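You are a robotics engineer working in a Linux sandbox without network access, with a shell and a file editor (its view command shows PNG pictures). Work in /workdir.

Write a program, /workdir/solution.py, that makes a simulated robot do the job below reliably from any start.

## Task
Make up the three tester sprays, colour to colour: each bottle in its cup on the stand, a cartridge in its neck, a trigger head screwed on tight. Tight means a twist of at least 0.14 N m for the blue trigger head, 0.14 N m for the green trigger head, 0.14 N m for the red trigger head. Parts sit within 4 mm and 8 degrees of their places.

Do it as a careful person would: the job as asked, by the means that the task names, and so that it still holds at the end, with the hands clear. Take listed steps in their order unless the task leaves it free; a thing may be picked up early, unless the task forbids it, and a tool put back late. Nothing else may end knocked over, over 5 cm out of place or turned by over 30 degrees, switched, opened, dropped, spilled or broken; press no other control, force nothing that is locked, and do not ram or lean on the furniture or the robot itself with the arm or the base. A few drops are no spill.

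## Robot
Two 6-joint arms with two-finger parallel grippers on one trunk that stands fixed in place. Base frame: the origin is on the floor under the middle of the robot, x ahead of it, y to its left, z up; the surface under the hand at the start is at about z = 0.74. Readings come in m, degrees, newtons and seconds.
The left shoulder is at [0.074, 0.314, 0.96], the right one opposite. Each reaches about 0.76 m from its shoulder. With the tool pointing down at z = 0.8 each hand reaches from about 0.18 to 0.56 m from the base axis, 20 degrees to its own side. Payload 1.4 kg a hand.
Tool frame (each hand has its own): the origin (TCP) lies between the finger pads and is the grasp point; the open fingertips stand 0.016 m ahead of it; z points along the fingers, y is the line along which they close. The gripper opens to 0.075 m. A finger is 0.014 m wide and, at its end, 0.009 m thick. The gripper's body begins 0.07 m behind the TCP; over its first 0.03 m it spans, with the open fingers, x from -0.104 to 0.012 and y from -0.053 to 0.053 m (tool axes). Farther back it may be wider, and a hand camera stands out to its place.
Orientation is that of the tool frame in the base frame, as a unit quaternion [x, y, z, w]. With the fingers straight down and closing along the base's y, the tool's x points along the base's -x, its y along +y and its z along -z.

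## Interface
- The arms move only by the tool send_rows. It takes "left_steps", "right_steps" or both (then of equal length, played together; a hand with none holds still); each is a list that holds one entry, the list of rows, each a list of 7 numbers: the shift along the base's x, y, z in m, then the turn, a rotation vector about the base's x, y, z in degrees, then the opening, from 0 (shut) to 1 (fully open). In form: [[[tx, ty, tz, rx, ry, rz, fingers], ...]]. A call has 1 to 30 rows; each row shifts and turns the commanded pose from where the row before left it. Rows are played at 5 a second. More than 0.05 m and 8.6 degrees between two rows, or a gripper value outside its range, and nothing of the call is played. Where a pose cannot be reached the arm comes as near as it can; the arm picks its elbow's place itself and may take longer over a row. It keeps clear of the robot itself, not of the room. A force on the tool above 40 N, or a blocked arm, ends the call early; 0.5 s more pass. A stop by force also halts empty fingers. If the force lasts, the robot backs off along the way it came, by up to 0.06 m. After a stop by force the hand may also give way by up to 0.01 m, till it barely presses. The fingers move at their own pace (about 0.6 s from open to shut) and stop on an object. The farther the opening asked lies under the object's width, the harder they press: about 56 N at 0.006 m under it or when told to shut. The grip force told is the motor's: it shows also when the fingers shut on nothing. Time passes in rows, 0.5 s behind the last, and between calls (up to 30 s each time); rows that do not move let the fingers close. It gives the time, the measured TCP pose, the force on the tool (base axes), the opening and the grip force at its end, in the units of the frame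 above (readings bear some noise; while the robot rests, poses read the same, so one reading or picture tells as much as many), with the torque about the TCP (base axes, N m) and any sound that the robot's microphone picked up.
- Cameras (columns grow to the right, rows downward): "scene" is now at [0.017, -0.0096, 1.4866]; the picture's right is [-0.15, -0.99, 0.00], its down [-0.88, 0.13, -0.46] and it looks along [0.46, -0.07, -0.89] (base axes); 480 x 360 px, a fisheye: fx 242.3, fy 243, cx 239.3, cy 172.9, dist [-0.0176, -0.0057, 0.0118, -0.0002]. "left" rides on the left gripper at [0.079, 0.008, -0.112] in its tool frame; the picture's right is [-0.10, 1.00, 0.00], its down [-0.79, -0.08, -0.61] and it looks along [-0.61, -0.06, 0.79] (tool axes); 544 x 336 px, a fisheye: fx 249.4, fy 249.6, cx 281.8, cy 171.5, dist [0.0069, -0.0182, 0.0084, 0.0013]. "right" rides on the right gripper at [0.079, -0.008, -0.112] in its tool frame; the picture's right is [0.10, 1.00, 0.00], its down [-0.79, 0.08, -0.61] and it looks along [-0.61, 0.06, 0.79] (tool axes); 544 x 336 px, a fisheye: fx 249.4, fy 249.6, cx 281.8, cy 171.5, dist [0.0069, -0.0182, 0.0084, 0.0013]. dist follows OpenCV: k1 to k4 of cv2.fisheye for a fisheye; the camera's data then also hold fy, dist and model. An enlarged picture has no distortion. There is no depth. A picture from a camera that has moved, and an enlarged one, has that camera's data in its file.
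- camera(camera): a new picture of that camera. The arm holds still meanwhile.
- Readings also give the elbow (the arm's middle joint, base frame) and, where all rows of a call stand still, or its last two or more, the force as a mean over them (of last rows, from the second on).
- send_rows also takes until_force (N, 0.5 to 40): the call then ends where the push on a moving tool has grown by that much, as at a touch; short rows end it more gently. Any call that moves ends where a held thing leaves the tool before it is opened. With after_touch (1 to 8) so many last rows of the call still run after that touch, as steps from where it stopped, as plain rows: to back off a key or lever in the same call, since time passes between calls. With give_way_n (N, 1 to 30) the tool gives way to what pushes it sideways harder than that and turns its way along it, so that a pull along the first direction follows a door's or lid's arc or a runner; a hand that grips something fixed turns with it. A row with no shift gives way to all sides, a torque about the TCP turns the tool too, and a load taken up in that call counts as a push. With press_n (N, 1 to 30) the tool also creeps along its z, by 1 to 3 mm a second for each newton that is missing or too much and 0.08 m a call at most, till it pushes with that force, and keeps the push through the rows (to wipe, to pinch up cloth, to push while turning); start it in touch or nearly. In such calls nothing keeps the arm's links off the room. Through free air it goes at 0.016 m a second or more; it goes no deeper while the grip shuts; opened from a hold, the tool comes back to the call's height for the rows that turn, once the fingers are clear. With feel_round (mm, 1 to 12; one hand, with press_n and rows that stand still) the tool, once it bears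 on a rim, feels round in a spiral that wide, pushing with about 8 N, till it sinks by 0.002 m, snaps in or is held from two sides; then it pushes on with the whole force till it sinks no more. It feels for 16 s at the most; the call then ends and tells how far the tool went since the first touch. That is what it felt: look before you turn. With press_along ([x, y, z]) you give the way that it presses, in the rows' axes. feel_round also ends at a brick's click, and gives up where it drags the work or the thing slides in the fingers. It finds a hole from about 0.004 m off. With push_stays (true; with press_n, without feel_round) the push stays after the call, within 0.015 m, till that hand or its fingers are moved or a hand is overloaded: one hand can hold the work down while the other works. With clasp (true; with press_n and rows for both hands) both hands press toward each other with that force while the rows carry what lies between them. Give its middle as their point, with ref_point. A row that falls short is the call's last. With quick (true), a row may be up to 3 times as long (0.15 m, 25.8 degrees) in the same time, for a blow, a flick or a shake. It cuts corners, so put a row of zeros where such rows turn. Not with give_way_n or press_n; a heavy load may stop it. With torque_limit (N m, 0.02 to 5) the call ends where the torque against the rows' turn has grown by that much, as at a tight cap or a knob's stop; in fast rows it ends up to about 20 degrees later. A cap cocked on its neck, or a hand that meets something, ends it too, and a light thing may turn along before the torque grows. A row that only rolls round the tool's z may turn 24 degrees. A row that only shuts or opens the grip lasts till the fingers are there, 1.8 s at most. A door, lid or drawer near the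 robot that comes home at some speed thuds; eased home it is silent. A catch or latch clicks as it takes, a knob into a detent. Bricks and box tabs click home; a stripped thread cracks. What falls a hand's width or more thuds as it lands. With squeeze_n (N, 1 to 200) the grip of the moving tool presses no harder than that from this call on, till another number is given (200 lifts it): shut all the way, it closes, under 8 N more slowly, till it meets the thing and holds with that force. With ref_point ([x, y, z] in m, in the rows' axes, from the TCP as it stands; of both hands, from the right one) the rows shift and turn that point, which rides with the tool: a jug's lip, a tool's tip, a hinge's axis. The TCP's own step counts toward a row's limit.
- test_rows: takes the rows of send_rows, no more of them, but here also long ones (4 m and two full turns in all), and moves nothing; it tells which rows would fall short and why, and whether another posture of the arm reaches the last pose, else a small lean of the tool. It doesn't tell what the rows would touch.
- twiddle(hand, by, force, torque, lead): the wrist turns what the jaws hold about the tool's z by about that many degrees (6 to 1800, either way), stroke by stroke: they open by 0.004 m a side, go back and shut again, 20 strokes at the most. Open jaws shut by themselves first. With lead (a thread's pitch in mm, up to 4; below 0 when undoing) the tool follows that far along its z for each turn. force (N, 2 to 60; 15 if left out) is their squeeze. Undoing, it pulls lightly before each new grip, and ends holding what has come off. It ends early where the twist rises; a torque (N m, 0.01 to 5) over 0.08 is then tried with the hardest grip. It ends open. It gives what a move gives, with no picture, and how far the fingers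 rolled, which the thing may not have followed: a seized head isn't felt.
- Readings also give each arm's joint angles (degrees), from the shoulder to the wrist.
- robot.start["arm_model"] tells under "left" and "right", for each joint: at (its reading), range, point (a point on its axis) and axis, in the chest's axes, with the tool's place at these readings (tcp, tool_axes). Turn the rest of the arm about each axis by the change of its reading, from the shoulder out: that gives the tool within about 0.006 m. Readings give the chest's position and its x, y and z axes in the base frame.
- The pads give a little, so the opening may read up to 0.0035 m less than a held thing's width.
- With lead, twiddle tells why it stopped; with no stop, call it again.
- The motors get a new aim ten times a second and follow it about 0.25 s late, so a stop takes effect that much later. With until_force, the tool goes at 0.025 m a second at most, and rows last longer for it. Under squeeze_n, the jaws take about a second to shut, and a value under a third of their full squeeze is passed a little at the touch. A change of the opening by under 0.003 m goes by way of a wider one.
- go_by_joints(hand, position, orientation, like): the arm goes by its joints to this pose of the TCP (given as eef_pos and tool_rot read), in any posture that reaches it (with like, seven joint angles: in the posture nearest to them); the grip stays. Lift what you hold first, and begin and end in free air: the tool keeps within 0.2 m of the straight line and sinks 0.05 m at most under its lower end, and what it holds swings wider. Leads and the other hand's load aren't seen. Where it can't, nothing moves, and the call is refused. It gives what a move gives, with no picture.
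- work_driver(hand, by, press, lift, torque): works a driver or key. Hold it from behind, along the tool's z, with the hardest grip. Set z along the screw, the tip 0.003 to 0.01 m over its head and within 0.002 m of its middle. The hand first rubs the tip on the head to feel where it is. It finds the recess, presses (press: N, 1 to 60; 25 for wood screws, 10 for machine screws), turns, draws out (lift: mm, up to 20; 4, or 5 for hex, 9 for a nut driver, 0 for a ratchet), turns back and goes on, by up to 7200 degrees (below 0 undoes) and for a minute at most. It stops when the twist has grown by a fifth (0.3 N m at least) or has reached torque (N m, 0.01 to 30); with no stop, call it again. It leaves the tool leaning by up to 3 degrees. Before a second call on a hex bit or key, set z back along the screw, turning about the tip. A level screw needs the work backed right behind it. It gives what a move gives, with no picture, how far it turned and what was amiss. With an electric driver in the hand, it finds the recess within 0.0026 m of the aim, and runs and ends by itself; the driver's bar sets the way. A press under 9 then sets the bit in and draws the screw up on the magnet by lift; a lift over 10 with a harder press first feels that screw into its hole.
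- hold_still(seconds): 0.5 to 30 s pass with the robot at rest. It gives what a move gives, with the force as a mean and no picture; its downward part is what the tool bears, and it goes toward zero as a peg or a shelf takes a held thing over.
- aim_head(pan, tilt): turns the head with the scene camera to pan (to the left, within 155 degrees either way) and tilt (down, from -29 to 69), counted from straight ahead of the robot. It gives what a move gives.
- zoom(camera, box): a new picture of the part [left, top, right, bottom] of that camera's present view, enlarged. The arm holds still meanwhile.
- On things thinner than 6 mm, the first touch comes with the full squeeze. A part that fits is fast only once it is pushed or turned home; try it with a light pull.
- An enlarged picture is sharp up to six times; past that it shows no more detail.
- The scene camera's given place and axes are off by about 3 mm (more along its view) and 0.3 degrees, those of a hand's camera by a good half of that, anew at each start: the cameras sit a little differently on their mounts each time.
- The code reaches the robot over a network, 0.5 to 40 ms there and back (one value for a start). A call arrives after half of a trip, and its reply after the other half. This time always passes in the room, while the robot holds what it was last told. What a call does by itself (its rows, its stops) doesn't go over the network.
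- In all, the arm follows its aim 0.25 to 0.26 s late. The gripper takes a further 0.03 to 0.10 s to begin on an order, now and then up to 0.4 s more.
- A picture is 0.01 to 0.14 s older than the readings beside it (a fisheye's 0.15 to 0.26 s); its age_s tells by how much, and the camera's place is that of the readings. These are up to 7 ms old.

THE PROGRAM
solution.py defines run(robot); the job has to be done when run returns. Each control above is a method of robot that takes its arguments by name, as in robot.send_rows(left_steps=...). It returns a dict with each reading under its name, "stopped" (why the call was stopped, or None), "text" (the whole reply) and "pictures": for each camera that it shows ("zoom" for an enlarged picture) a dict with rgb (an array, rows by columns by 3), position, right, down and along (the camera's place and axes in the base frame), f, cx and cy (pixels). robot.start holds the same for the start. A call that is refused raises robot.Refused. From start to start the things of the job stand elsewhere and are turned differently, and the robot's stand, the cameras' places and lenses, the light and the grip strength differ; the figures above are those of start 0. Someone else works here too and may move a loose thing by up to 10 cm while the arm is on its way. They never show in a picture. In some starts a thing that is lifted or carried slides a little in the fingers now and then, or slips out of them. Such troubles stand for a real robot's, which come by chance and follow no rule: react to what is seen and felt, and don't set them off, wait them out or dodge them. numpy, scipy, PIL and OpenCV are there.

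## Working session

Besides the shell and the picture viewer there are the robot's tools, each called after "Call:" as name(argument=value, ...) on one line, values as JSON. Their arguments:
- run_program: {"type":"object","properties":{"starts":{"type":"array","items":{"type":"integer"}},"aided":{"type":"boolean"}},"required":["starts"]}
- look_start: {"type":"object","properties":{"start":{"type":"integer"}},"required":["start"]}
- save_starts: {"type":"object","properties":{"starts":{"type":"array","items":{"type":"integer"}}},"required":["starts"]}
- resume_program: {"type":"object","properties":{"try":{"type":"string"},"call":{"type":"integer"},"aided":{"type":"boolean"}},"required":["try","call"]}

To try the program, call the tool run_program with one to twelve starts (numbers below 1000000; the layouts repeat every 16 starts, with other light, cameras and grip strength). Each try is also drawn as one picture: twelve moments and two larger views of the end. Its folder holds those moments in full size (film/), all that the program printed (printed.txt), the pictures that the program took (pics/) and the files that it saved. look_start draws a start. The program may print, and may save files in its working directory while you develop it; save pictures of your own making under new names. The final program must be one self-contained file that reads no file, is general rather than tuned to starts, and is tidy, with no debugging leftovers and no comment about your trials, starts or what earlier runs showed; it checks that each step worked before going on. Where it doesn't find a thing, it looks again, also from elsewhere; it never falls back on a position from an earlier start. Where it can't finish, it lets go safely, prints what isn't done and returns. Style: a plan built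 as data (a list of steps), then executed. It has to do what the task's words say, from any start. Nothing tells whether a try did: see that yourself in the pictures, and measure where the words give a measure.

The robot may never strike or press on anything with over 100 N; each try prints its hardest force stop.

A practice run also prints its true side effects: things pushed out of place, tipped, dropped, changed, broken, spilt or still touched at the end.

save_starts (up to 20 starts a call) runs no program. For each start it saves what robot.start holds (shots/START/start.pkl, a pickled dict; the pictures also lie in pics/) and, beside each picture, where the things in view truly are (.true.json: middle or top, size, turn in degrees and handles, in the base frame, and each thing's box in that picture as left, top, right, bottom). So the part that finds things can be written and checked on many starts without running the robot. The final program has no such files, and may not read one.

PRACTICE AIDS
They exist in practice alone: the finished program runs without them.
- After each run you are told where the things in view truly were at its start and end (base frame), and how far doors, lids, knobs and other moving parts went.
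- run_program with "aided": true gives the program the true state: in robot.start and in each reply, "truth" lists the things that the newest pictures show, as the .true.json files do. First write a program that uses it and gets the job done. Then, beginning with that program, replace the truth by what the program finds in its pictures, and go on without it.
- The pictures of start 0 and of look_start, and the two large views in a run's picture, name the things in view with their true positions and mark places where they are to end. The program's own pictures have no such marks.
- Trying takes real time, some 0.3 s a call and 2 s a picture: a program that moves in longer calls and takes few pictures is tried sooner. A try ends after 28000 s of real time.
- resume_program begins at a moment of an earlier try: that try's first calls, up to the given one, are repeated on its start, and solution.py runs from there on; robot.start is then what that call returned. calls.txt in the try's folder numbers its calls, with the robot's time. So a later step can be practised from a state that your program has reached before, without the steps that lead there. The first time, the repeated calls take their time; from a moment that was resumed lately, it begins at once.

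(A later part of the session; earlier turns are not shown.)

```bash
cd /workdir/src; cat e_arm.py f_cell.py
```

```text
# ---------------------------------------------------------------- the arms

JOINT_LAG = np.array([[-0.38, -1.55, -1.45, -1.3, -1.05, -0.9], [0.43, 1.45, 0.8, 1.25, 1.25, 0.95]])
JOINT_PLAY = np.array([0.3, 0.15, 0.15, 0.25, 0.3, 0.3])
JOINTS = np.arange(6)
FULL_GAP = 75.0


class Chain:
    """One arm's six joints on the chest, from the robot's own description. Angles are rows of six, in degrees."""

    def __init__(self, model):
        self.moving = [k for k, (low, high) in enumerate(model['range']) if high > low]
        self.at, self.limits = np.array(model['at'])[self.moving], np.array(model['range'])[self.moving].T
        self.points, self.axes = np.array(model['point'])[self.moving], unit(np.array(model['axis'])[self.moving])
        self.tool = Pose(Rotation.from_matrix(np.array(model['tool_axes']).T).as_matrix(), model['tcp'])

    def forward(self, angles):
        """For each row of angles: the tool's axes and position, and a point and the axis of each joint."""
        turns = rot((self.axes * ((angles - self.at) * DEG)[..., None]).reshape(-1, 3)).reshape(-1, 6, 3, 3)
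        R, p = np.tile(np.eye(3), (len(turns), 1, 1)), np.zeros((len(turns), 3))
        points, axes = np.zeros((2, len(turns), 6, 3))
        for k in JOINTS:
            points[:, k], axes[:, k] = R @ self.points[k] + p, R @ self.axes[k]
            R = R @ turns[:, k]
            p = points[:, k] - R @ self.points[k]
        return R @ self.tool.R, R @ self.tool.p + p, points, axes

    def pose(self, angles):
        R, p, _, _ = self.forward(angles)
        return Pose(R[0], p[0])

    def jacobian(self, angles):
        R, p, points, axes = self.forward(angles)
        return R, p, np.concatenate([np.cross(axes, p[:, None] - points), axes], 2).transpose(0, 2, 1) * DEG

    def sag(self, angles):
        """The torque of the arm's own weight at each joint, in N m."""
        R, p, points, axes = self.forward(angles)
        centres = [points[:, 1:3].mean(1), points[:, 2:4].mean(1), points[:, 4], p + R @ mm(-40, 0, -100)]
        torque = np.zeros((len(p), 6))
        for centre, mass, last in zip(centres, (1.4, 1.0, 0.8, 0.7), (2, 3, 4, 6)):
            torque[:, :last] += np.sum(np.cross(centre[:, None] - points, -9.81 * mass * UP) * axes, 2)[:, :last]
        return torque.reshape(np.shape(angles))

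    def inverse(self, goals, seed=None):
        """Joint angles for each tool pose, and whether they reach it."""
        goal_R, goal_p = np.array([goal.R for goal in goals]), np.array([goal.p for goal in goals])
        angles = np.tile([0.0, 15, 95, 35, 90, 0] if seed is None else seed, (len(goals), 1))
        weight = np.array([1, 1, 1, 0.15, 0.15, 0.15])
        for _ in range(40):
            R, p, jacobian = self.jacobian(angles)
            miss = np.c_[goal_p - p, rotvec(goal_R @ R.transpose(0, 2, 1))] * weight
            if np.abs(miss).max() < 1e-6:
                break
            jacobian = jacobian * weight[:, None]
            across = jacobian.transpose(0, 2, 1)
            step = np.linalg.solve(across @ jacobian + 1e-9 * np.eye(6), across @ miss[..., None])[..., 0]
            angles = angles + step / np.maximum(1, np.abs(step).max(1, keepdims=True) / 15)
            angles = np.clip(angles, self.limits[0] - [0, 0, 0, 30, 0, 30], self.limits[1] + [0, 0, 0, 30, 0, 30])
        return angles, np.abs(miss).max(1) < 1e-4

    def room(self, angles):
        """How many degrees the joints are from their limits and the elbow from being straight or folded."""
        low, high = self.limits.copy()
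        low[1], low[2], high[2], low[4], high[4] = -42, 22, 165, 12, 168
        return np.minimum(angles - low, high - angles).min(-1)


class Arm(Body):
    """An arm as a Body: its pose is where the tool truly is.

    The true joint angles differ from the read ones by an offset, by sagging and by passing play;
    the read ones trail the commanded ones by the lag of friction.
    """

    def __init__(self, robot, side, belief):
        self.robot, self.side, self.belief = robot, side, belief
        self.chain = Chain(robot.start['arm_model'][side])
        self.chest = Pose(p=np.round(robot.start['chest position'], 3))
        foot = belief.add(Body(side + ' foot', local=self.chest), spread(12, 0.3))
        super().__init__(side, anchor=foot)
        belief.add(self, np.r_[np.full(6, 2.5), [0.01, 0.15, 0.15, 0.6, 0.6, 0.6], JOINT_PLAY])
        self.errors = np.zeros((3, 6))
        self.take_reading(robot.start)
        self.aim, self.sent, self.turning = self.angles, self.angles, self.angles
        self.way, self.lag, self.opening = np.ones(6), JOINT_LAG.copy(), self.gap
        self.trim, self.run = np.zeros((2, 6))
        picture = robot.start['pictures'][side]
        self.mount = (self.chest @ self.chain.tool).inv() @ camera_pose(picture)
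        self.eye = belief.add(Body(side, local=self.mount, anchor=self), spread(1.5, 0.2))
        self.shoulder, self.held = self.chest.apply(self.chain.points[0]), None

    def twist(self):
        _, p, jacobian = self.chain.jacobian(self.true_angles(self.angles))
        foot = self.anchor.pose
        twist = lever(-foot.apply(p[0])) @ block_diag(foot.R, foot.R) @ jacobian[0]
        return np.c_[twist, twist * self.chain.sag(self.angles), twist]

    @property
    def state(self):
        return self.errors

    @state.setter
    def state(self, errors):
        self.errors = errors
        self.local = self.chain.pose(self.true_angles(self.angles))

    def nudge(self, step):
        self.state = self.errors + step.reshape(3, 6)

    def true_angles(self, angles):
        return angles + self.errors[0] + self.errors[1] * self.chain.sag(angles) + self.errors[2]

    def read_angles(self, poses):
        """The angles to be read when the tool is truly at each pose, and the room that they leave."""
        to_foot = self.anchor.pose.inv()
        true, reached = self.chain.inverse([to_foot @ pose for pose in poses])
        angles = 2 * true - self.true_angles(true)
        angles += true - self.true_angles(angles)
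        return angles, np.where(reached, self.chain.room(angles), -90.0)

    @property
    def aimed(self):
        """Where the tool was last sent."""
        return self.anchor.pose @ self.chain.pose(self.true_angles(self.aim))

    @property
    def lead(self):
        """How far each joint has to be commanded ahead to go on in its present way."""
        return self.lag[(self.way > 0) * 1, JOINTS]

    def take_reading(self, reply):
        self.reply = reply  # DEV
        self.twist_felt = reply[self.side + '_ft_torque'][2]
        angles = np.array(reply[self.side + '_joint angles'])[self.chain.moving]
        _, p, jacobian = self.chain.jacobian(angles)
        miss = reply[self.side + '_eef_pos'] - self.chest.p - p[0]
        self.angles = angles + np.linalg.lstsq(jacobian[0, :3], miss, rcond=None)[0]
        self.gap = reply[self.side + '_finger_gap'] / MM
        self.solids, self.state = hand_shape(self.gap), self.errors

    def take_picture_reading(self, picture):
        tool = self.chest.inv() @ camera_pose(picture) @ self.mount.inv()
        self.angles = self.chain.inverse([tool], self.angles)[0][0]
        self.state = self.errors

    def rows_for(self, path):
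        """Rows that lead the joints through these angles, each commanded ahead by its lag."""
        rows = []
        for angles in path:
            onward = (angles - self.turning) * self.way > -0.12
            self.way = np.where(onward, self.way, -self.way)
            self.turning = self.way * np.maximum(self.turning * self.way, angles * self.way)
            self.run = onward * self.run + np.abs(angles - self.aim)
            self.trim = onward * self.trim * np.exp(-np.abs(angles - self.aim) / 15)
            command = np.clip(angles + self.lead + self.trim, *(self.chain.limits + [[0.3], [-0.3]]))
            poses = [self.chain.pose(self.sent)]
            poses += poses[0].line_to(self.chain.pose(command), 48, 8.2)
            rows += [b.minus(a) / np.repeat([1, DEG], 3) for a, b in zip(poses, poses[1:])]
            self.aim, self.sent = angles, command
        return rows

    def send(self, rows, **limits):
        """Plays the rows and a rest. Tells whether one of the `limits` ended them; any other stop is Trouble."""
        rows = [[*map(float, row), float(np.clip(self.opening / FULL_GAP, 0, 1))] for row in [*rows, np.zeros(6)]]
        for first in range(0, len(rows), 30):
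            reply = self.robot.send_rows(**{self.side + '_steps': [rows[first:first + 30]]}, **limits)
            self.take_reading(reply)
            if reply['stopped']:
                self.aim = self.sent = self.turning = self.angles
                self.trim, self.run = np.zeros((2, 6))
                if limits and 'torque' in reply['stopped']:
                    return True
                raise Trouble(f"the {self.side} arm {reply['stopped']}")
        return False

    def plan(self, poses):
        keep = np.exp(-np.abs(self.read_angles(poses[-1:])[0][0] - self.aim) / 25)
        self.belief.fade(self.slots[12:], keep, JOINT_PLAY)
        self.state = self.errors * [np.ones(6), np.ones(6), keep]
        path, room = self.read_angles(poses)
        if room.min() < min(0, self.chain.room(self.aim) - 1):
            raise Trouble(f'the {self.side} arm cannot reach {poses[room.argmin()].p.round(3)}')
        return path

    def follow(self, poses, free=True, **limits):
        """Goes through these poses. A `free` move meets nothing, and so tells the lags of the joints."""
        before = self.angles
        ended = self.send(self.rows_for(self.plan(poses)), **limits)
        sliding = free & (self.run > 1.5) & ((self.angles - before) * self.way > 0.5)
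        self.lag[(self.way > 0) * 1, JOINTS] += 0.15 * sliding * np.clip(self.sent - self.angles - self.lead, -0.5, 0.5)
        return ended

    def line(self, *goals, stride=30, free=True):
        """Goes straight through these poses."""
        starts = (self.aimed,) + goals
        self.follow([pose for a, b in zip(starts, goals) for pose in a.line_to(b, stride)], free)

    def home_in(self, goal, point, within):
        """Comes down to rest at `goal`, exact to `within` mm at a point that rides with the tool.

        A run-up takes up each joint's friction and play; from then on the joints only creep onward.
        """
        *path, angles = self.plan(self.aimed.line_to(goal, 20))
        change = self.read_angles([goal.raised(-10)])[0][0] - angles
        way = np.where(np.abs(change) > 0.3, np.sign(change), self.way)
        if path or np.any(way != self.way) or ((self.angles - angles) * way).max() > 0.6:
            run_up = change + way * np.maximum(1.0 - np.abs(change), 0)
            self.send(self.rows_for(path + [angles - run_up * share for share in (1, 1, 0.6, 0.3, 0.1)]))
        self.creep(goal, goal.inv().apply(point), within)

    def creep(self, goal, point, within):
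        """Nears `goal` by small steps in which no joint turns back; `point` is in the tool's frame."""
        scale = spread((0.25, 0.25, 0.8), 0.5)
        for _ in range(4):
            miss = lever(self.pose.R @ point) @ goal.minus(self.pose)
            note('     creep', miss / spread(1, 1))  # DEV
            effect = lever(self.pose.apply(point)) @ self.twist()[:, :6] * self.way
            step = nnls(np.r_[effect / scale[:, None], np.eye(6)], np.r_[miss / scale, np.zeros(6)])[0]
            size, gain = np.linalg.norm(np.array([miss, effect @ step]) * [1, 1, 0.3, 0.015, 0.015, 0.015], axis=1) / MM
            if size < within or gain < within / 3:
                break
            self.accept()
            self.send(self.rows_for([self.angles + 0.9 * step * self.way]))
        self.accept()

    def accept(self):
        """Takes the present rest as the aim, so that the next step starts from it."""
        self.trim = np.clip(self.sent - self.angles - self.lead, -1.5, 1.5)
        self.aim = self.turning = self.angles

    def grip(self, opening):
        """Moves the fingers to this gap in mm and tells the gap that they reach."""
        self.opening = opening
        self.send([])
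        return self.gap

    def clearance(self, poses, obstacles, opening=None, balls=None):
        """For each tool pose, how far the hand (or these balls in its frame) keeps from the obstacles, in mm."""
        balls = hand_balls(self.opening if opening is None else opening) if balls is None else balls
        centres = np.array([pose.apply(balls[:, :3]) for pose in poses])
        distance = centres[..., 2] - COUNTER
        for body in obstacles:
            local = body.pose.inv().apply(centres)
            for solid in body.solids:
                distance = np.minimum(distance, solid.distance(local))
        return (distance - balls[:, 3]).min(1) / MM


# ---------------------------------------------------------------- the workplace

FIXTURES = ('stand', 'board', 'rack')
LOOSENESS = {  # how far a part may lie off its place on a fixture
    'cup': spread(0.05, 0.02),
    'bottle': spread((0.7, 0.7, 0.1), (0.3, 0.3, 1.5)),
    'cartridge': spread((0.7, 0.7, 0.1), (1, 1, 0.01)),
    'head': spread((0.7, 0.7, 0.1), (0.7, 0.7, 6)),
}
GOOD_MATCH = 0.55
FAIR_MATCH = 0.36


class Part(Body):
    """A cup, bottle, cartridge or trigger head. A head also has the degrees it was turned on, and the twist felt."""

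    def __init__(self, kind, colour):
        super().__init__(f'{colour} {kind}', part_shape(kind, colour))
        self.kind, self.colour, self.screwed, self.twist_felt = kind, colour, 0.0, 0.0


class Workplace:
    """The arms, the cameras and the things of the job, as far as they are known."""

    def __init__(self, robot):
        self.robot, self.belief = robot, Belief()
        self.arms = {side: Arm(robot, side, self.belief) for side in ('left', 'right')}
        self.overhead = self.belief.add(Body('scene'), np.zeros(6))
        self.fixtures = {name: self.belief.add(Body(name, fixture_shape(name)), np.zeros(6)) for name in FIXTURES}
        self.parts = {(kind, colour): self.belief.add(Part(kind, colour), np.zeros(6))
                      for kind in SLOTS for colour in COLOURS}
        self.found, self.lenses = [], {}

    @property
    def things(self):
        """The things whose place is known."""
        roots = self.found + list(self.arms.values())
        return [body for body in [*self.fixtures.values(), *self.parts.values()] if any(map(body.rides_on, roots))]

    def riders(self, anchor):
        return [body for body in self.things if body.rides_on(anchor)]

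    def other(self, arm):
        return self.arms['right' if arm.side == 'left' else 'left']

    def shoot(self, eye, around=None, radius=None):
        """A whole picture from a camera, or an enlarged one of what lies within `radius` mm of a point."""
        if around is None:
            picture = self.robot.camera(camera=eye.name)['pictures'][eye.name]
            view = self.lenses[eye.name] = View(picture, eye)
        else:
            lens = self.lenses[eye.name]
            half = np.clip(lens.f[0] * radius * MM / np.linalg.norm(around - eye.pose.p), 36, 150)
            centre = np.clip(lens.project(around), half, lens.size - half)
            frame = [int(round(edge)) for edge in (*(centre - half), *(centre + half))]
            picture = self.robot.zoom(camera=eye.name, box=frame)['pictures']['zoom']
            view = View(picture, eye, lens.white)
        if eye is not self.overhead:
            eye.anchor.take_picture_reading(picture)
        return view

    def look(self, views, unsure=(), bodies=None):
        """Fits all things to these views. The `unsure` ones, and what rides on them, are searched for."""
        scene = self.things + list(self.arms.values())
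        moving = list(unsure) + list(self.arms.values())
        steady = [body for body in self.things if not any(map(body.rides_on, moving))]
        searches = [([view], steady) for view in views if steady] + [(views, self.riders(body)) for body in unsure]
        for arm in self.arms.values():
            self.belief.fade(arm.slots[12:], np.full(6, 0.98), JOINT_PLAY)
        traces = fit(self.belief, views, bodies or self.things, scene, searches)
        note_look(self, views, traces)  # DEV
        return traces

    def confirm(self, views, wanted, unsure=()):
        """Looks, and keeps what was learned only if each wanted thing is seen about where it was believed."""
        before = self.belief.save()
        traces = self.look(views, unsure)
        note('confirm', [(body.name, int(100 * agreement(traces, *self.riders(body)))) for body in wanted])  # DEV
        for body in wanted:
            if agreement(traces, *self.riders(body)) < FAIR_MATCH:
                self.belief.restore(before)
                raise Trouble(f'the {body.name} is not seen where it should be')

    def turn_head(self, pan, tilt):
        self.robot.aim_head(pan=pan, tilt=tilt)
        picture = self.robot.camera(camera='scene')['pictures']['scene']
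        self.belief.put(self.overhead, None, camera_pose(picture), spread(3, 0.35))
        self.lenses['scene'] = View(picture, self.overhead)
        return self.lenses['scene']

    def stock(self, fixture, view):
        """Puts parts on a fixture's places, in the order of colours that the picture shows."""
        for kind, (name, slots) in SLOTS.items():
            if name == fixture.name:
                places = [Pose(p=mm(*slot)) for slot in slots]

                def likeness(place, colour):
                    solids = [solid for solid in self.parts[kind, colour].solids if solid.traced]
                    points = np.concatenate([(solid.corners + solid.centre) / 2 for solid in solids])
                    return view.likeness((fixture.pose @ place).apply(points)[None], solids[0].colour).mean()

                order = max(itertools.permutations(COLOURS), key=lambda order: sum(map(likeness, places, order)))
                for place, colour in zip(places, order):
                    self.belief.put(self.parts[kind, colour], fixture, place, LOOSENESS[kind])

    def locate(self, fixture, view):
        """Looks all over the counter for a fixture, and tells whether it was found."""
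        fresh = fixture not in self.found
        before, best, close = self.belief.save(), (0.0, None), None
        self.found += [fixture] * fresh
        for guess in find_fixture(view, fixture.name):
            self.belief.restore(before)
            self.belief.put(fixture, None, guess, spread((8, 8, 0.1), (0.02, 0.02, 3)))
            if fresh:
                self.stock(fixture, view)
            if close is None or np.linalg.norm(guess.p - close[0]) > 40 * MM:
                close = guess.p, self.shoot(self.overhead, guess.p + mm(z=50), 190)
            traces = self.look([close[1], view], [fixture], self.riders(fixture))
            match = min(agreement(traces, fixture), agreement(traces, *self.riders(fixture)[1:] or [fixture]))
            if match > best[0]:
                best = match, self.belief.save()
            if match > 0.75:
                break
        self.belief.restore(best[1] if best[0] > GOOD_MATCH else before)
        if fresh and best[0] <= GOOD_MATCH:
            self.found.remove(fixture)
        return best[0] > GOOD_MATCH
```

```bash
cd /workdir/src; cat g_job.py x_6.py
```

```text
# ---------------------------------------------------------------- moving about

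def station(arm, x, y, heading, tilt):
    """A pose in free air, given for the left arm and mirrored for the right."""
    side = 1 if arm.side == 'left' else -1
    return Pose(tool_axes(side * heading, tilt), [x, side * y, COUNTER + 0.29])


def aside(arm):
    return station(arm, 0.25, 0.46, 15, 25)


def watch_post(arm, thing):
    """Where an idle hand looks at a thing through its open fingers."""
    post = station(arm, 0.30, 0.29, 0, 0)
    return Pose(tool_axes(bearing(thing.pose.p - post.p), 40), post.p)


def grasp(part_pose, low, heading, tilt):
    """The tool pose whose fingertips' lowest corner lies on a part's axis, `low` mm up."""
    axes = tool_axes(heading, tilt)
    return Pose(axes, part_pose.apply(mm(z=low)) - axes @ mm(7, 0, 16))


def top_of(bodies):
    return max(body.pose.apply(solid.corners)[:, 2].max() for body in bodies for solid in body.solids)


def ease(arm, options, obstacles, opening):
    """For each list of poses, how freely the arm takes them: its least room in degrees or clearance in mm."""
    poses = [pose for option in options for pose in option]
    room = np.minimum(arm.read_angles(poses)[1], arm.clearance(poses, obstacles, opening))
    return room.reshape(len(options), -1).min(1)


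def detours(arm, start, goal):
    """Ways from one pose to another, as lists of the poses between: straight, over the top, then ever wider ones."""
    yield []
    top = max(start.p[2], goal.p[2])
    for height in (top, top + 0.03):
        yield [Pose(pose.R, [*pose.p[:2], height]) for pose in (start, goal)]
    random, way = np.random.default_rng(0), [start] + start.line_to(goal, 10, 3)
    for width in np.linspace(0.4, 1.3, 120):
        route = []
        for share in (random.uniform(0, 0.35), random.uniform(0.65, 1)):
            pose = way[round(share * (len(way) - 1))].moved(width * random.uniform(mm(-110, -50, 0), mm(20, 50, 110)))
            route.append(pose.turned(random.uniform(0, 0.6) * (bearing(pose.p - arm.shoulder) - pose.heading), pose.p))
        yield route


def travel(cell, arm, goal):
    """Goes to `goal` by a short way that keeps the hand, and what it holds, clear of other things."""
    obstacles = [body for body in cell.things if not body.rides_on(arm)] + [cell.other(arm)]
    start, balls, best = arm.aimed, hand_balls(arm.opening), (-np.inf, None)
    if arm.held:
        corners = np.concatenate([solid.corners[::5] for solid in arm.held.solids])
        balls = np.r_[balls, np.c_[arm.held.local.apply(corners), np.zeros(len(corners))]]
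    for tried, route in enumerate(detours(arm, start, goal)):
        poses = [start] + [pose for a, b in zip([start] + route, route + [goal]) for pose in a.line_to(b, 14)]
        room = arm.read_angles(poses)[1]
        margin = 5 * (room.min() - min(3, room[0], room[-1]))
        if margin > best[0]:
            clearance = arm.clearance(poses, obstacles, balls=balls)
            from_ends = [np.linalg.norm([pose.p - end.p for pose in poses], axis=1) / MM for end in (start, goal)]
            wanted = np.minimum(np.minimum(clearance[0] + from_ends[0] / 5, clearance[-1] + from_ends[1] / 5), 18)
            best = max(best, (min(margin, (clearance - wanted).min()), route), key=lambda option: option[0])
        if best[0] > -1 - tried / 30:
            break
    note('route', tried, round(best[0])) if tried > 2 else 0  # DEV
    if best[0] < -10:
        raise Trouble(f'the {arm.side} arm finds no free way to {goal.p.round(3)}')
    arm.line(*best[1], goal)


def stand_by(cell, arm, thing):
    """Puts an idle hand where it watches a thing."""
    post, arm.opening = watch_post(arm, thing), FULL_GAP
    if np.abs(post.minus(arm.aimed) / spread(10, 6)).max() > 1:
        travel(cell, arm, post)


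def close_up(cell, eye, *points):
    """An enlarged picture that takes in these points."""
    low, high = np.min(points, 0), np.max(points, 0)
    return cell.shoot(eye, (low + high) / 2, np.linalg.norm(high - low) / MM / 2 + 35)


def survey(cell):
    """Clears the view, finds stand, board and rack, and lets each hand's camera see them."""
    for arm in cell.arms.values():
        start = arm.pose
        up = Pose(start.R, [*start.p[:2], max(start.p[2], min(start.p[2] + 0.04, aside(arm).p[2]))])
        arm.line(up, Pose(aside(arm).R, [min(start.p[0], 0.45), start.p[1], aside(arm).p[2]]), aside(arm))
    view = cell.turn_head(0, 56)
    for fixture in cell.fixtures.values():
        if not cell.locate(fixture, view):
            raise Trouble(f'the {fixture.name} is not to be seen')
        note(fixture.name, fixture.pose.p / MM, fixture.pose.yaw, vs_truth(fixture))  # DEV
    for arm in cell.arms.values():
        for pose in (station(arm, 0.30, 0.33, 0, 15), watch_post(arm, cell.fixtures['stand'])):
            arm.line(pose)
            predicted = arm.pose  # DEV
            cell.look([cell.shoot(arm.eye)])
            note('moved by', arm.pose.minus(predicted) / spread(1, 1))  # DEV


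# ---------------------------------------------------------------- carrying parts

# In mm. low, width, opening: where the fingertips hold the part, its width there and the gap to take it with.
# lift: the way out of its store. tip: its lower end. seat: its height on the holder. depth: how far it sinks
# there from the first touch. slack: how exactly it has to be lined up.
Kind = namedtuple('Kind', 'low width opening lift tip holder seat depth slack')
KINDS = {
    'bottle': Kind(118.5, 25.3, 52, 45, 0, 'cup', 0, CUP_RIM, 1.6),
    'cartridge': Kind(43.0, 23.2, 50, 40, 0, 'bottle', BOTTLE_TOP - FLANGE, FLANGE, 0.9),
    'head': Kind(5.0, 34.7, 52, 112, -TUBE, 'bottle', THREAD_TOP, 119, 1.5),
}
HOVER = 7.0


def holder_of(cell, part):
    return cell.parts[KINDS[part.kind].holder, part.colour]


def seat_of(cell, part):
    return holder_of(cell, part).pose @ Pose(p=mm(z=KINDS[part.kind].seat))


def safe_height(cell, part):
    """How far (mm) over its seat a part clears everything on the stand."""
    over_seat = (top_of(cell.riders(cell.fixtures['stand'])) - seat_of(cell, part).p[2]) / MM
    return over_seat - KINDS[part.kind].tip + 16


def lifted(arm, part, heading, tilt, height):
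    """The tool `height` mm over its hold on a part. Over a head it swings toward the arm, for more reach."""
    swing = np.clip(bearing(part.pose.p - arm.shoulder) - heading, -18, 18) * (part.kind == 'head')
    kind = KINDS[part.kind]
    return grasp(part.pose, kind.low, heading + swing * height / kind.lift, tilt).raised(height)


def choose_grip(cell, arm, part):
    """The tilt, and the headings for taking and for placing, that leave the arm the most room."""
    kind, seat = KINDS[part.kind], seat_of(cell, part)
    others = [body for body in cell.things if body not in (part, part.anchor)]
    taking = placing = np.arange(-100.0, 101, 10)
    best_take, best_place = bearing(part.pose.p - arm.shoulder), bearing(seat.p - arm.shoulder)
    if part.kind == 'bottle':
        placing = taking + wrap(seat.yaw - part.pose.yaw, 180)
    if part.kind == 'head':
        taking, best_place = wrap(part.pose.yaw + np.array([-9, 0, 9, 171, 180, 189])), best_place + 50
    best = None
    for tilt in range(25, 61, 5):
        takes = [[lifted(arm, part, heading, tilt, kind.lift * share) for share in (0, 0.4, 1)] for heading in taking]
        places = [[grasp(seat.raised(z), kind.low, heading, tilt) for z in (0, safe_height(cell, part))]
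                  for heading in placing]
        take = np.minimum(ease(arm, takes, others, kind.opening), 18) - 0.03 * np.abs(taking - best_take)
        place = ease(arm, places, [body for body in others if not body.rides_on(holder_of(cell, part))], kind.opening)
        place = np.minimum(place, 18) - 0.03 * np.abs(placing - best_place)
        pairs = np.minimum.outer(take, place) + 0.1 * np.add.outer(take, place) - 0.08 * tilt
        if part.kind == 'bottle':
            pairs[~np.eye(len(taking), dtype=bool)] = -np.inf
        i, j = np.unravel_index(pairs.argmax(), pairs.shape)
        if best is None or pairs[i, j] > best[0]:
            best = pairs[i, j], tilt, taking[i], placing[j]
    note('grip', part.name, np.array(best))  # DEV
    return best[1:]


def close_on(arm, part, over, goal, width):
    """Comes down around a part and shuts the fingers on it."""
    arm.line(over, goal.raised(1), stride=12)
    arm.creep(goal, np.zeros(3), 1.2) if part.anchor.name in FIXTURES else None
    note('at grip', arm.pose.minus(goal) / spread(1, 1))  # DEV
    if arm.pose.p[2] - goal.p[2] > 9 * MM:
        raise Trouble(f'the fingers do not get down around the {part.name}')
    gap = arm.grip(0)
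    note('gap', round(gap, 1), arm.pose.minus(goal) / spread(1, 1), arm.reply[arm.side + '_grasp_force'], vs_truth(part))  # DEV
    if abs(gap - width) > 3.5:
        raise Trouble(f'the {part.name} is not in the fingers')


def take(cell, arm, part, heading, tilt):
    kind = KINDS[part.kind]
    above = (top_of([part]) - part.pose.p[2]) / MM + 18 - kind.low
    arm.opening = kind.opening
    for _ in range(3):
        over = lifted(arm, part, heading, tilt, above)
        if np.linalg.norm(over.p - arm.aimed.p) < 7 * MM:
            break
        travel(cell, arm, over)
        predicted = arm.pose.inv() @ part.pose  # DEV
        cell.confirm([cell.shoot(arm.eye)], [part])
        note('part moved by', (arm.pose.inv() @ part.pose).minus(predicted) / spread(1, 1), vs_truth(part))  # DEV
    over, goal, out = (lifted(arm, part, heading, tilt, height) for height in (above - 4, 0, kind.lift))
    close_on(arm, part, over, goal, kind.width)
    local = arm.pose.inv() @ part.pose
    local = Pose(rot([np.arcsin(local.R[1, 2]) * np.sign(local.R[2, 2]), 0, 0]) @ local.R, local.p * [1, 0, 1])
    cell.belief.put(part, arm, local, spread((1.5, 0.4, 1.5), (1, 2, 1)), np.zeros(3))
    arm.held = part
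    arm.line(out, stride=14, free=False)


def watch_held(cell, arm):
    """Sees how the held part lies in the fingers and over its holder, with the cameras of both hands."""
    part, holder = arm.held, holder_of(cell, arm.held)
    predicted = part.local  # DEV
    cell.belief.loosen(part, spread((0.3, 0.02, 0.3), (0.05, 0.4, 0.05)), np.zeros(3))
    views = [cell.shoot(arm.eye), close_up(cell, cell.other(arm).eye, arm.pose.p, holder.pose.p + mm(z=KINDS[part.kind].seat / 2))]
    cell.confirm(views, [part, cell.fixtures['stand']], [part])
    note('slid', part.local.minus(predicted) / spread(1, 1), 'gap %.1f' % arm.gap, vs_truth(part))  # DEV


def line_up(cell, arm, heading):
    """Brings the held part upright and exactly over its seat."""
    part, kind = arm.held, KINDS[arm.held.kind]
    yaw, tip = part.pose.yaw + heading - arm.pose.heading, mm(z=kind.tip)

    def over_seat(height):
        seat = seat_of(cell, part)
        return upright(seat.p, yaw + wrap(seat.yaw - yaw, 180) * (part.kind == 'bottle')).raised(height)

    stand_by(cell, cell.other(arm), holder_of(cell, part))
    travel(cell, arm, over_seat(safe_height(cell, part)) @ part.local.inv())
    watch_held(cell, arm)
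    for _ in range(4):
        goal = over_seat(kind.depth + HOVER)
        arm.home_in(goal @ part.local.inv(), goal.apply(tip), 0.7 * kind.slack)
        watch_held(cell, arm)
        miss = part.pose.apply(tip) - over_seat(kind.depth + HOVER).apply(tip)
        doubt = cell.belief.doubt(part, holder_of(cell, part), part.pose.apply(tip))[1]  # DEV
        note('miss', miss / MM, 'lean %.1f' % part.pose.lean, 'sd', np.sqrt(np.diag(doubt))[:3] / MM)  # DEV
        if np.linalg.norm(miss[:2]) < kind.slack * MM and part.pose.lean < 1.5:
            break


def sink(cell, arm, height):
    """Lowers the held part to `height` mm over its seat, and tells whether it got there."""
    part = arm.held
    goal = arm.aimed.raised(height - ((arm.aimed @ part.local).p - seat_of(cell, part).p)[2] / MM)
    arm.line(goal, stride=8, free=False)
    note('sink', height, arm.pose.minus(goal) / spread(1, 1), arm.reply[arm.side + '_force'], vs_truth(part))  # DEV
    return arm.pose.p[2] - goal.p[2] < 7 * MM


def let_go(arm, opening, rise):
    arm.grip(opening)
    arm.held = None
    arm.line(arm.aimed.raised(rise), stride=14)


def inspect(cell, arm, part):
    """Looks at a part on the stand with the cameras of both hands."""
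    holder = holder_of(cell, part)
    top = [*part.pose.p[:2], top_of([part])]
    views = [cell.shoot(arm.eye), close_up(cell, cell.other(arm).eye, top, holder.pose.p + mm(z=KINDS[part.kind].seat / 2))]
    cell.confirm(views, [part], [part])
    note('seen', part.local.p / MM, 'lean %.1f' % part.local.lean, 'yaw %.1f' % part.local.yaw, vs_truth(part))  # DEV


def is_seated(cell, part):
    off = part.local.p / MM - [0, 0, KINDS[part.kind].seat - part.screwed * THREAD_PITCH / 360]
    return part.anchor is holder_of(cell, part) and np.abs(off).max() < 3 and part.local.lean < 4


def transfer(cell, part):
    """Takes a part from where it stands and sets it into its holder."""
    arm, kind, holder = cell.arms['right' if part.kind == 'head' else 'left'], KINDS[part.kind], holder_of(cell, part)
    tilt, taking, placing = choose_grip(cell, arm, part)
    stand_by(cell, cell.other(arm), holder)
    take(cell, arm, part, taking, tilt)
    for _ in range(3):
        line_up(cell, arm, placing)
        if sink(cell, arm, kind.depth - 13) and sink(cell, arm, -1.5):
            break
        arm.line(arm.aimed.raised(kind.depth + 15 - ((arm.aimed @ part.local).p - seat_of(cell, part).p)[2] / MM), stride=10)
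    else:
        raise Trouble(f'the {part.name} does not go into the {holder.name}')
    cell.belief.put(part, holder, upright(mm(z=kind.seat), part.pose.yaw - holder.pose.yaw), spread((0.7, 0.7, 3), (1, 1, 2)))
    if part.kind == 'head':
        stroke(cell, arm, part, stroke_length(cell, arm, part, arm.aimed, 78))
    let_go(arm, kind.opening, 78 if part.kind == 'head' else 45)
    inspect(cell, arm, part)


# ---------------------------------------------------------------- screwing

BODY_GRIP = 47.0
BODY_WIDTH = 23.0
BODY_OPENING = 50.0
BODY_RISE = 34.0
RISING_TWIST = 0.22
TIGHT_TWIST = 0.5  # as read: the 0.14 N m that are asked for, the wrist's own friction and a margin


def stroke_length(cell, arm, head, start, rise):
    """How many degrees the hand can turn clockwise about a head from this pose, and still rise off it."""
    others = [body for body in cell.things if not body.rides_on(holder_of(cell, head))]
    options = [[start.turned(-angle, head.pose.p).raised(z) for z in (0, rise)] for angle in range(0, 190, 5)]
    return 5.0 * max(np.r_[ease(arm, options, others, BODY_OPENING) > 3, False].argmin() - 1, 0)


def stroke(cell, arm, head, length):
    """Turns the gripped head clockwise by that many degrees, or till it is tight; slowly where it may come tight."""
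    bottle, start, first, turned = head.anchor, arm.aimed, arm.pose.heading, 0.0
    head.twist_felt = 0.0
    while turned < length - 0.5 and head.twist_felt < TIGHT_TWIST:
        step = max(THREAD_TURN - 55 - head.screwed - turned, 15) if head.twist_felt < RISING_TWIST else 4
        angles = np.linspace(turned, min(turned + step, length), 2 + int(min(step, length - turned) / 7))[1:]
        poses = [start.turned(-angle, head.pose.p).raised(-1.5 - angle * THREAD_PITCH / 360) for angle in angles]
        arm.follow(poses, free=False, torque_limit=0.45)
        turned, head.twist_felt = first - arm.aimed.heading, arm.twist_felt
        note('turned %.0f of %.0f, all %.0f' % (turned, length, head.screwed + turned), arm.pose.minus(arm.aimed)[:3] / MM, arm.reply[arm.side + '_force'], arm.twist_felt, vs_truth(head))  # DEV
    turned = first - arm.pose.heading
    head.screwed += turned
    head.local = head.local.turned(-turned, head.local.p).raised(-turned * THREAD_PITCH / 360)
    cell.belief.loosen(head, spread((0.2, 0.2, 0.8), (0.3, 0.3, 4)))
    cell.belief.loosen(bottle, spread((0.5, 0.5, 0.05), (0.4, 0.4, 3)))


def choose_stroke(cell, head, last):
    """The arm, heading and tilt for the longest stroke with the fingers on the flanks of a head."""
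    options = []
    for arm in cell.arms.values():
        middle = bearing(head.pose.p - arm.shoulder) + 35
        flush = middle + wrap(head.pose.yaw - middle, 180)
        for skew, tilt in itertools.product((0, 10), (18, 28, 38, 48, 58)):
            length = stroke_length(cell, arm, head, grasp(head.pose, BODY_GRIP, flush - skew, tilt), BODY_RISE)
            worth = min(length + skew * (length > 0), max(THREAD_TURN + 60 - head.screwed, 70))
            options.append((worth - 2 * skew - 0.1 * abs(tilt - 28) + 15 * (arm is last), arm, skew, flush, tilt))
    return max(options, key=lambda option: option[0])[1:]


def is_tight(cell, head):
    return is_seated(cell, head) and head.twist_felt >= TIGHT_TWIST and head.screwed > THREAD_TURN - 60


def tighten(cell, head):
    """Screws a head down stroke by stroke, with whichever hand can turn it the farthest."""
    arm = cell.arms['right']
    for _ in range(14):
        arm, skew, heading, tilt = choose_stroke(cell, head, arm)
        note('stroke', arm.side, skew, round(heading), tilt, 'done', round(head.screwed))  # DEV
        stand_by(cell, cell.other(arm), head)
        arm.opening = BODY_OPENING
        travel(cell, arm, grasp(head.pose, BODY_GRIP, heading - skew, tilt).raised(BODY_RISE))
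        cell.confirm([cell.shoot(arm.eye)], [head], [head])
        heading += wrap(head.pose.yaw - heading, 180) - skew
        goal = grasp(upright(head.pose.p), BODY_GRIP, heading, tilt)
        close_on(arm, head, goal.raised(BODY_RISE - 6), goal, BODY_WIDTH)
        head.local = head.local.turned(-skew, head.local.p)
        head.screwed += skew
        stroke(cell, arm, head, stroke_length(cell, arm, head, arm.aimed, BODY_RISE))
        let_go(arm, BODY_OPENING, BODY_RISE)
        if head.twist_felt >= TIGHT_TWIST:
            break
    inspect(cell, arm, head)

def run(robot):
    robot = Recorder(robot)
    cell = None
    try:
        cell = Workplace(robot)
        survey(cell)
        order = sorted(COLOURS, key=lambda c: cell.parts['cup', c].pose.p[1])
        steps = [(transfer, is_seated, cell.parts[k, c]) for k in ('bottle', 'cartridge') for c in order]
        steps += [(*act, cell.parts['head', c]) for c in order[::-1] for act in ((transfer, is_seated), (tighten, is_tight))]
        for k, (act, done, part) in enumerate(steps):
            print('STEP', k, act.__name__, part.name, 'clock', cell.arms['left'].reply['clock'], cell.arms['right'].reply['clock'], 'call', len(robot.log))
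            freeze(cell, 'cell%02d.pkl' % k)
            act(cell, part)
            print('DONE', done(cell, part))
        for arm in cell.arms.values(): stand_by(cell, arm, cell.fixtures['stand'])
    except Trouble as t:
        print('TROUBLE', t)
        freeze(cell, 'cell.pkl')
        for cam in ('left', 'right', 'scene'): robot.camera(camera=cam)
    finally:
        robot.dump()
```

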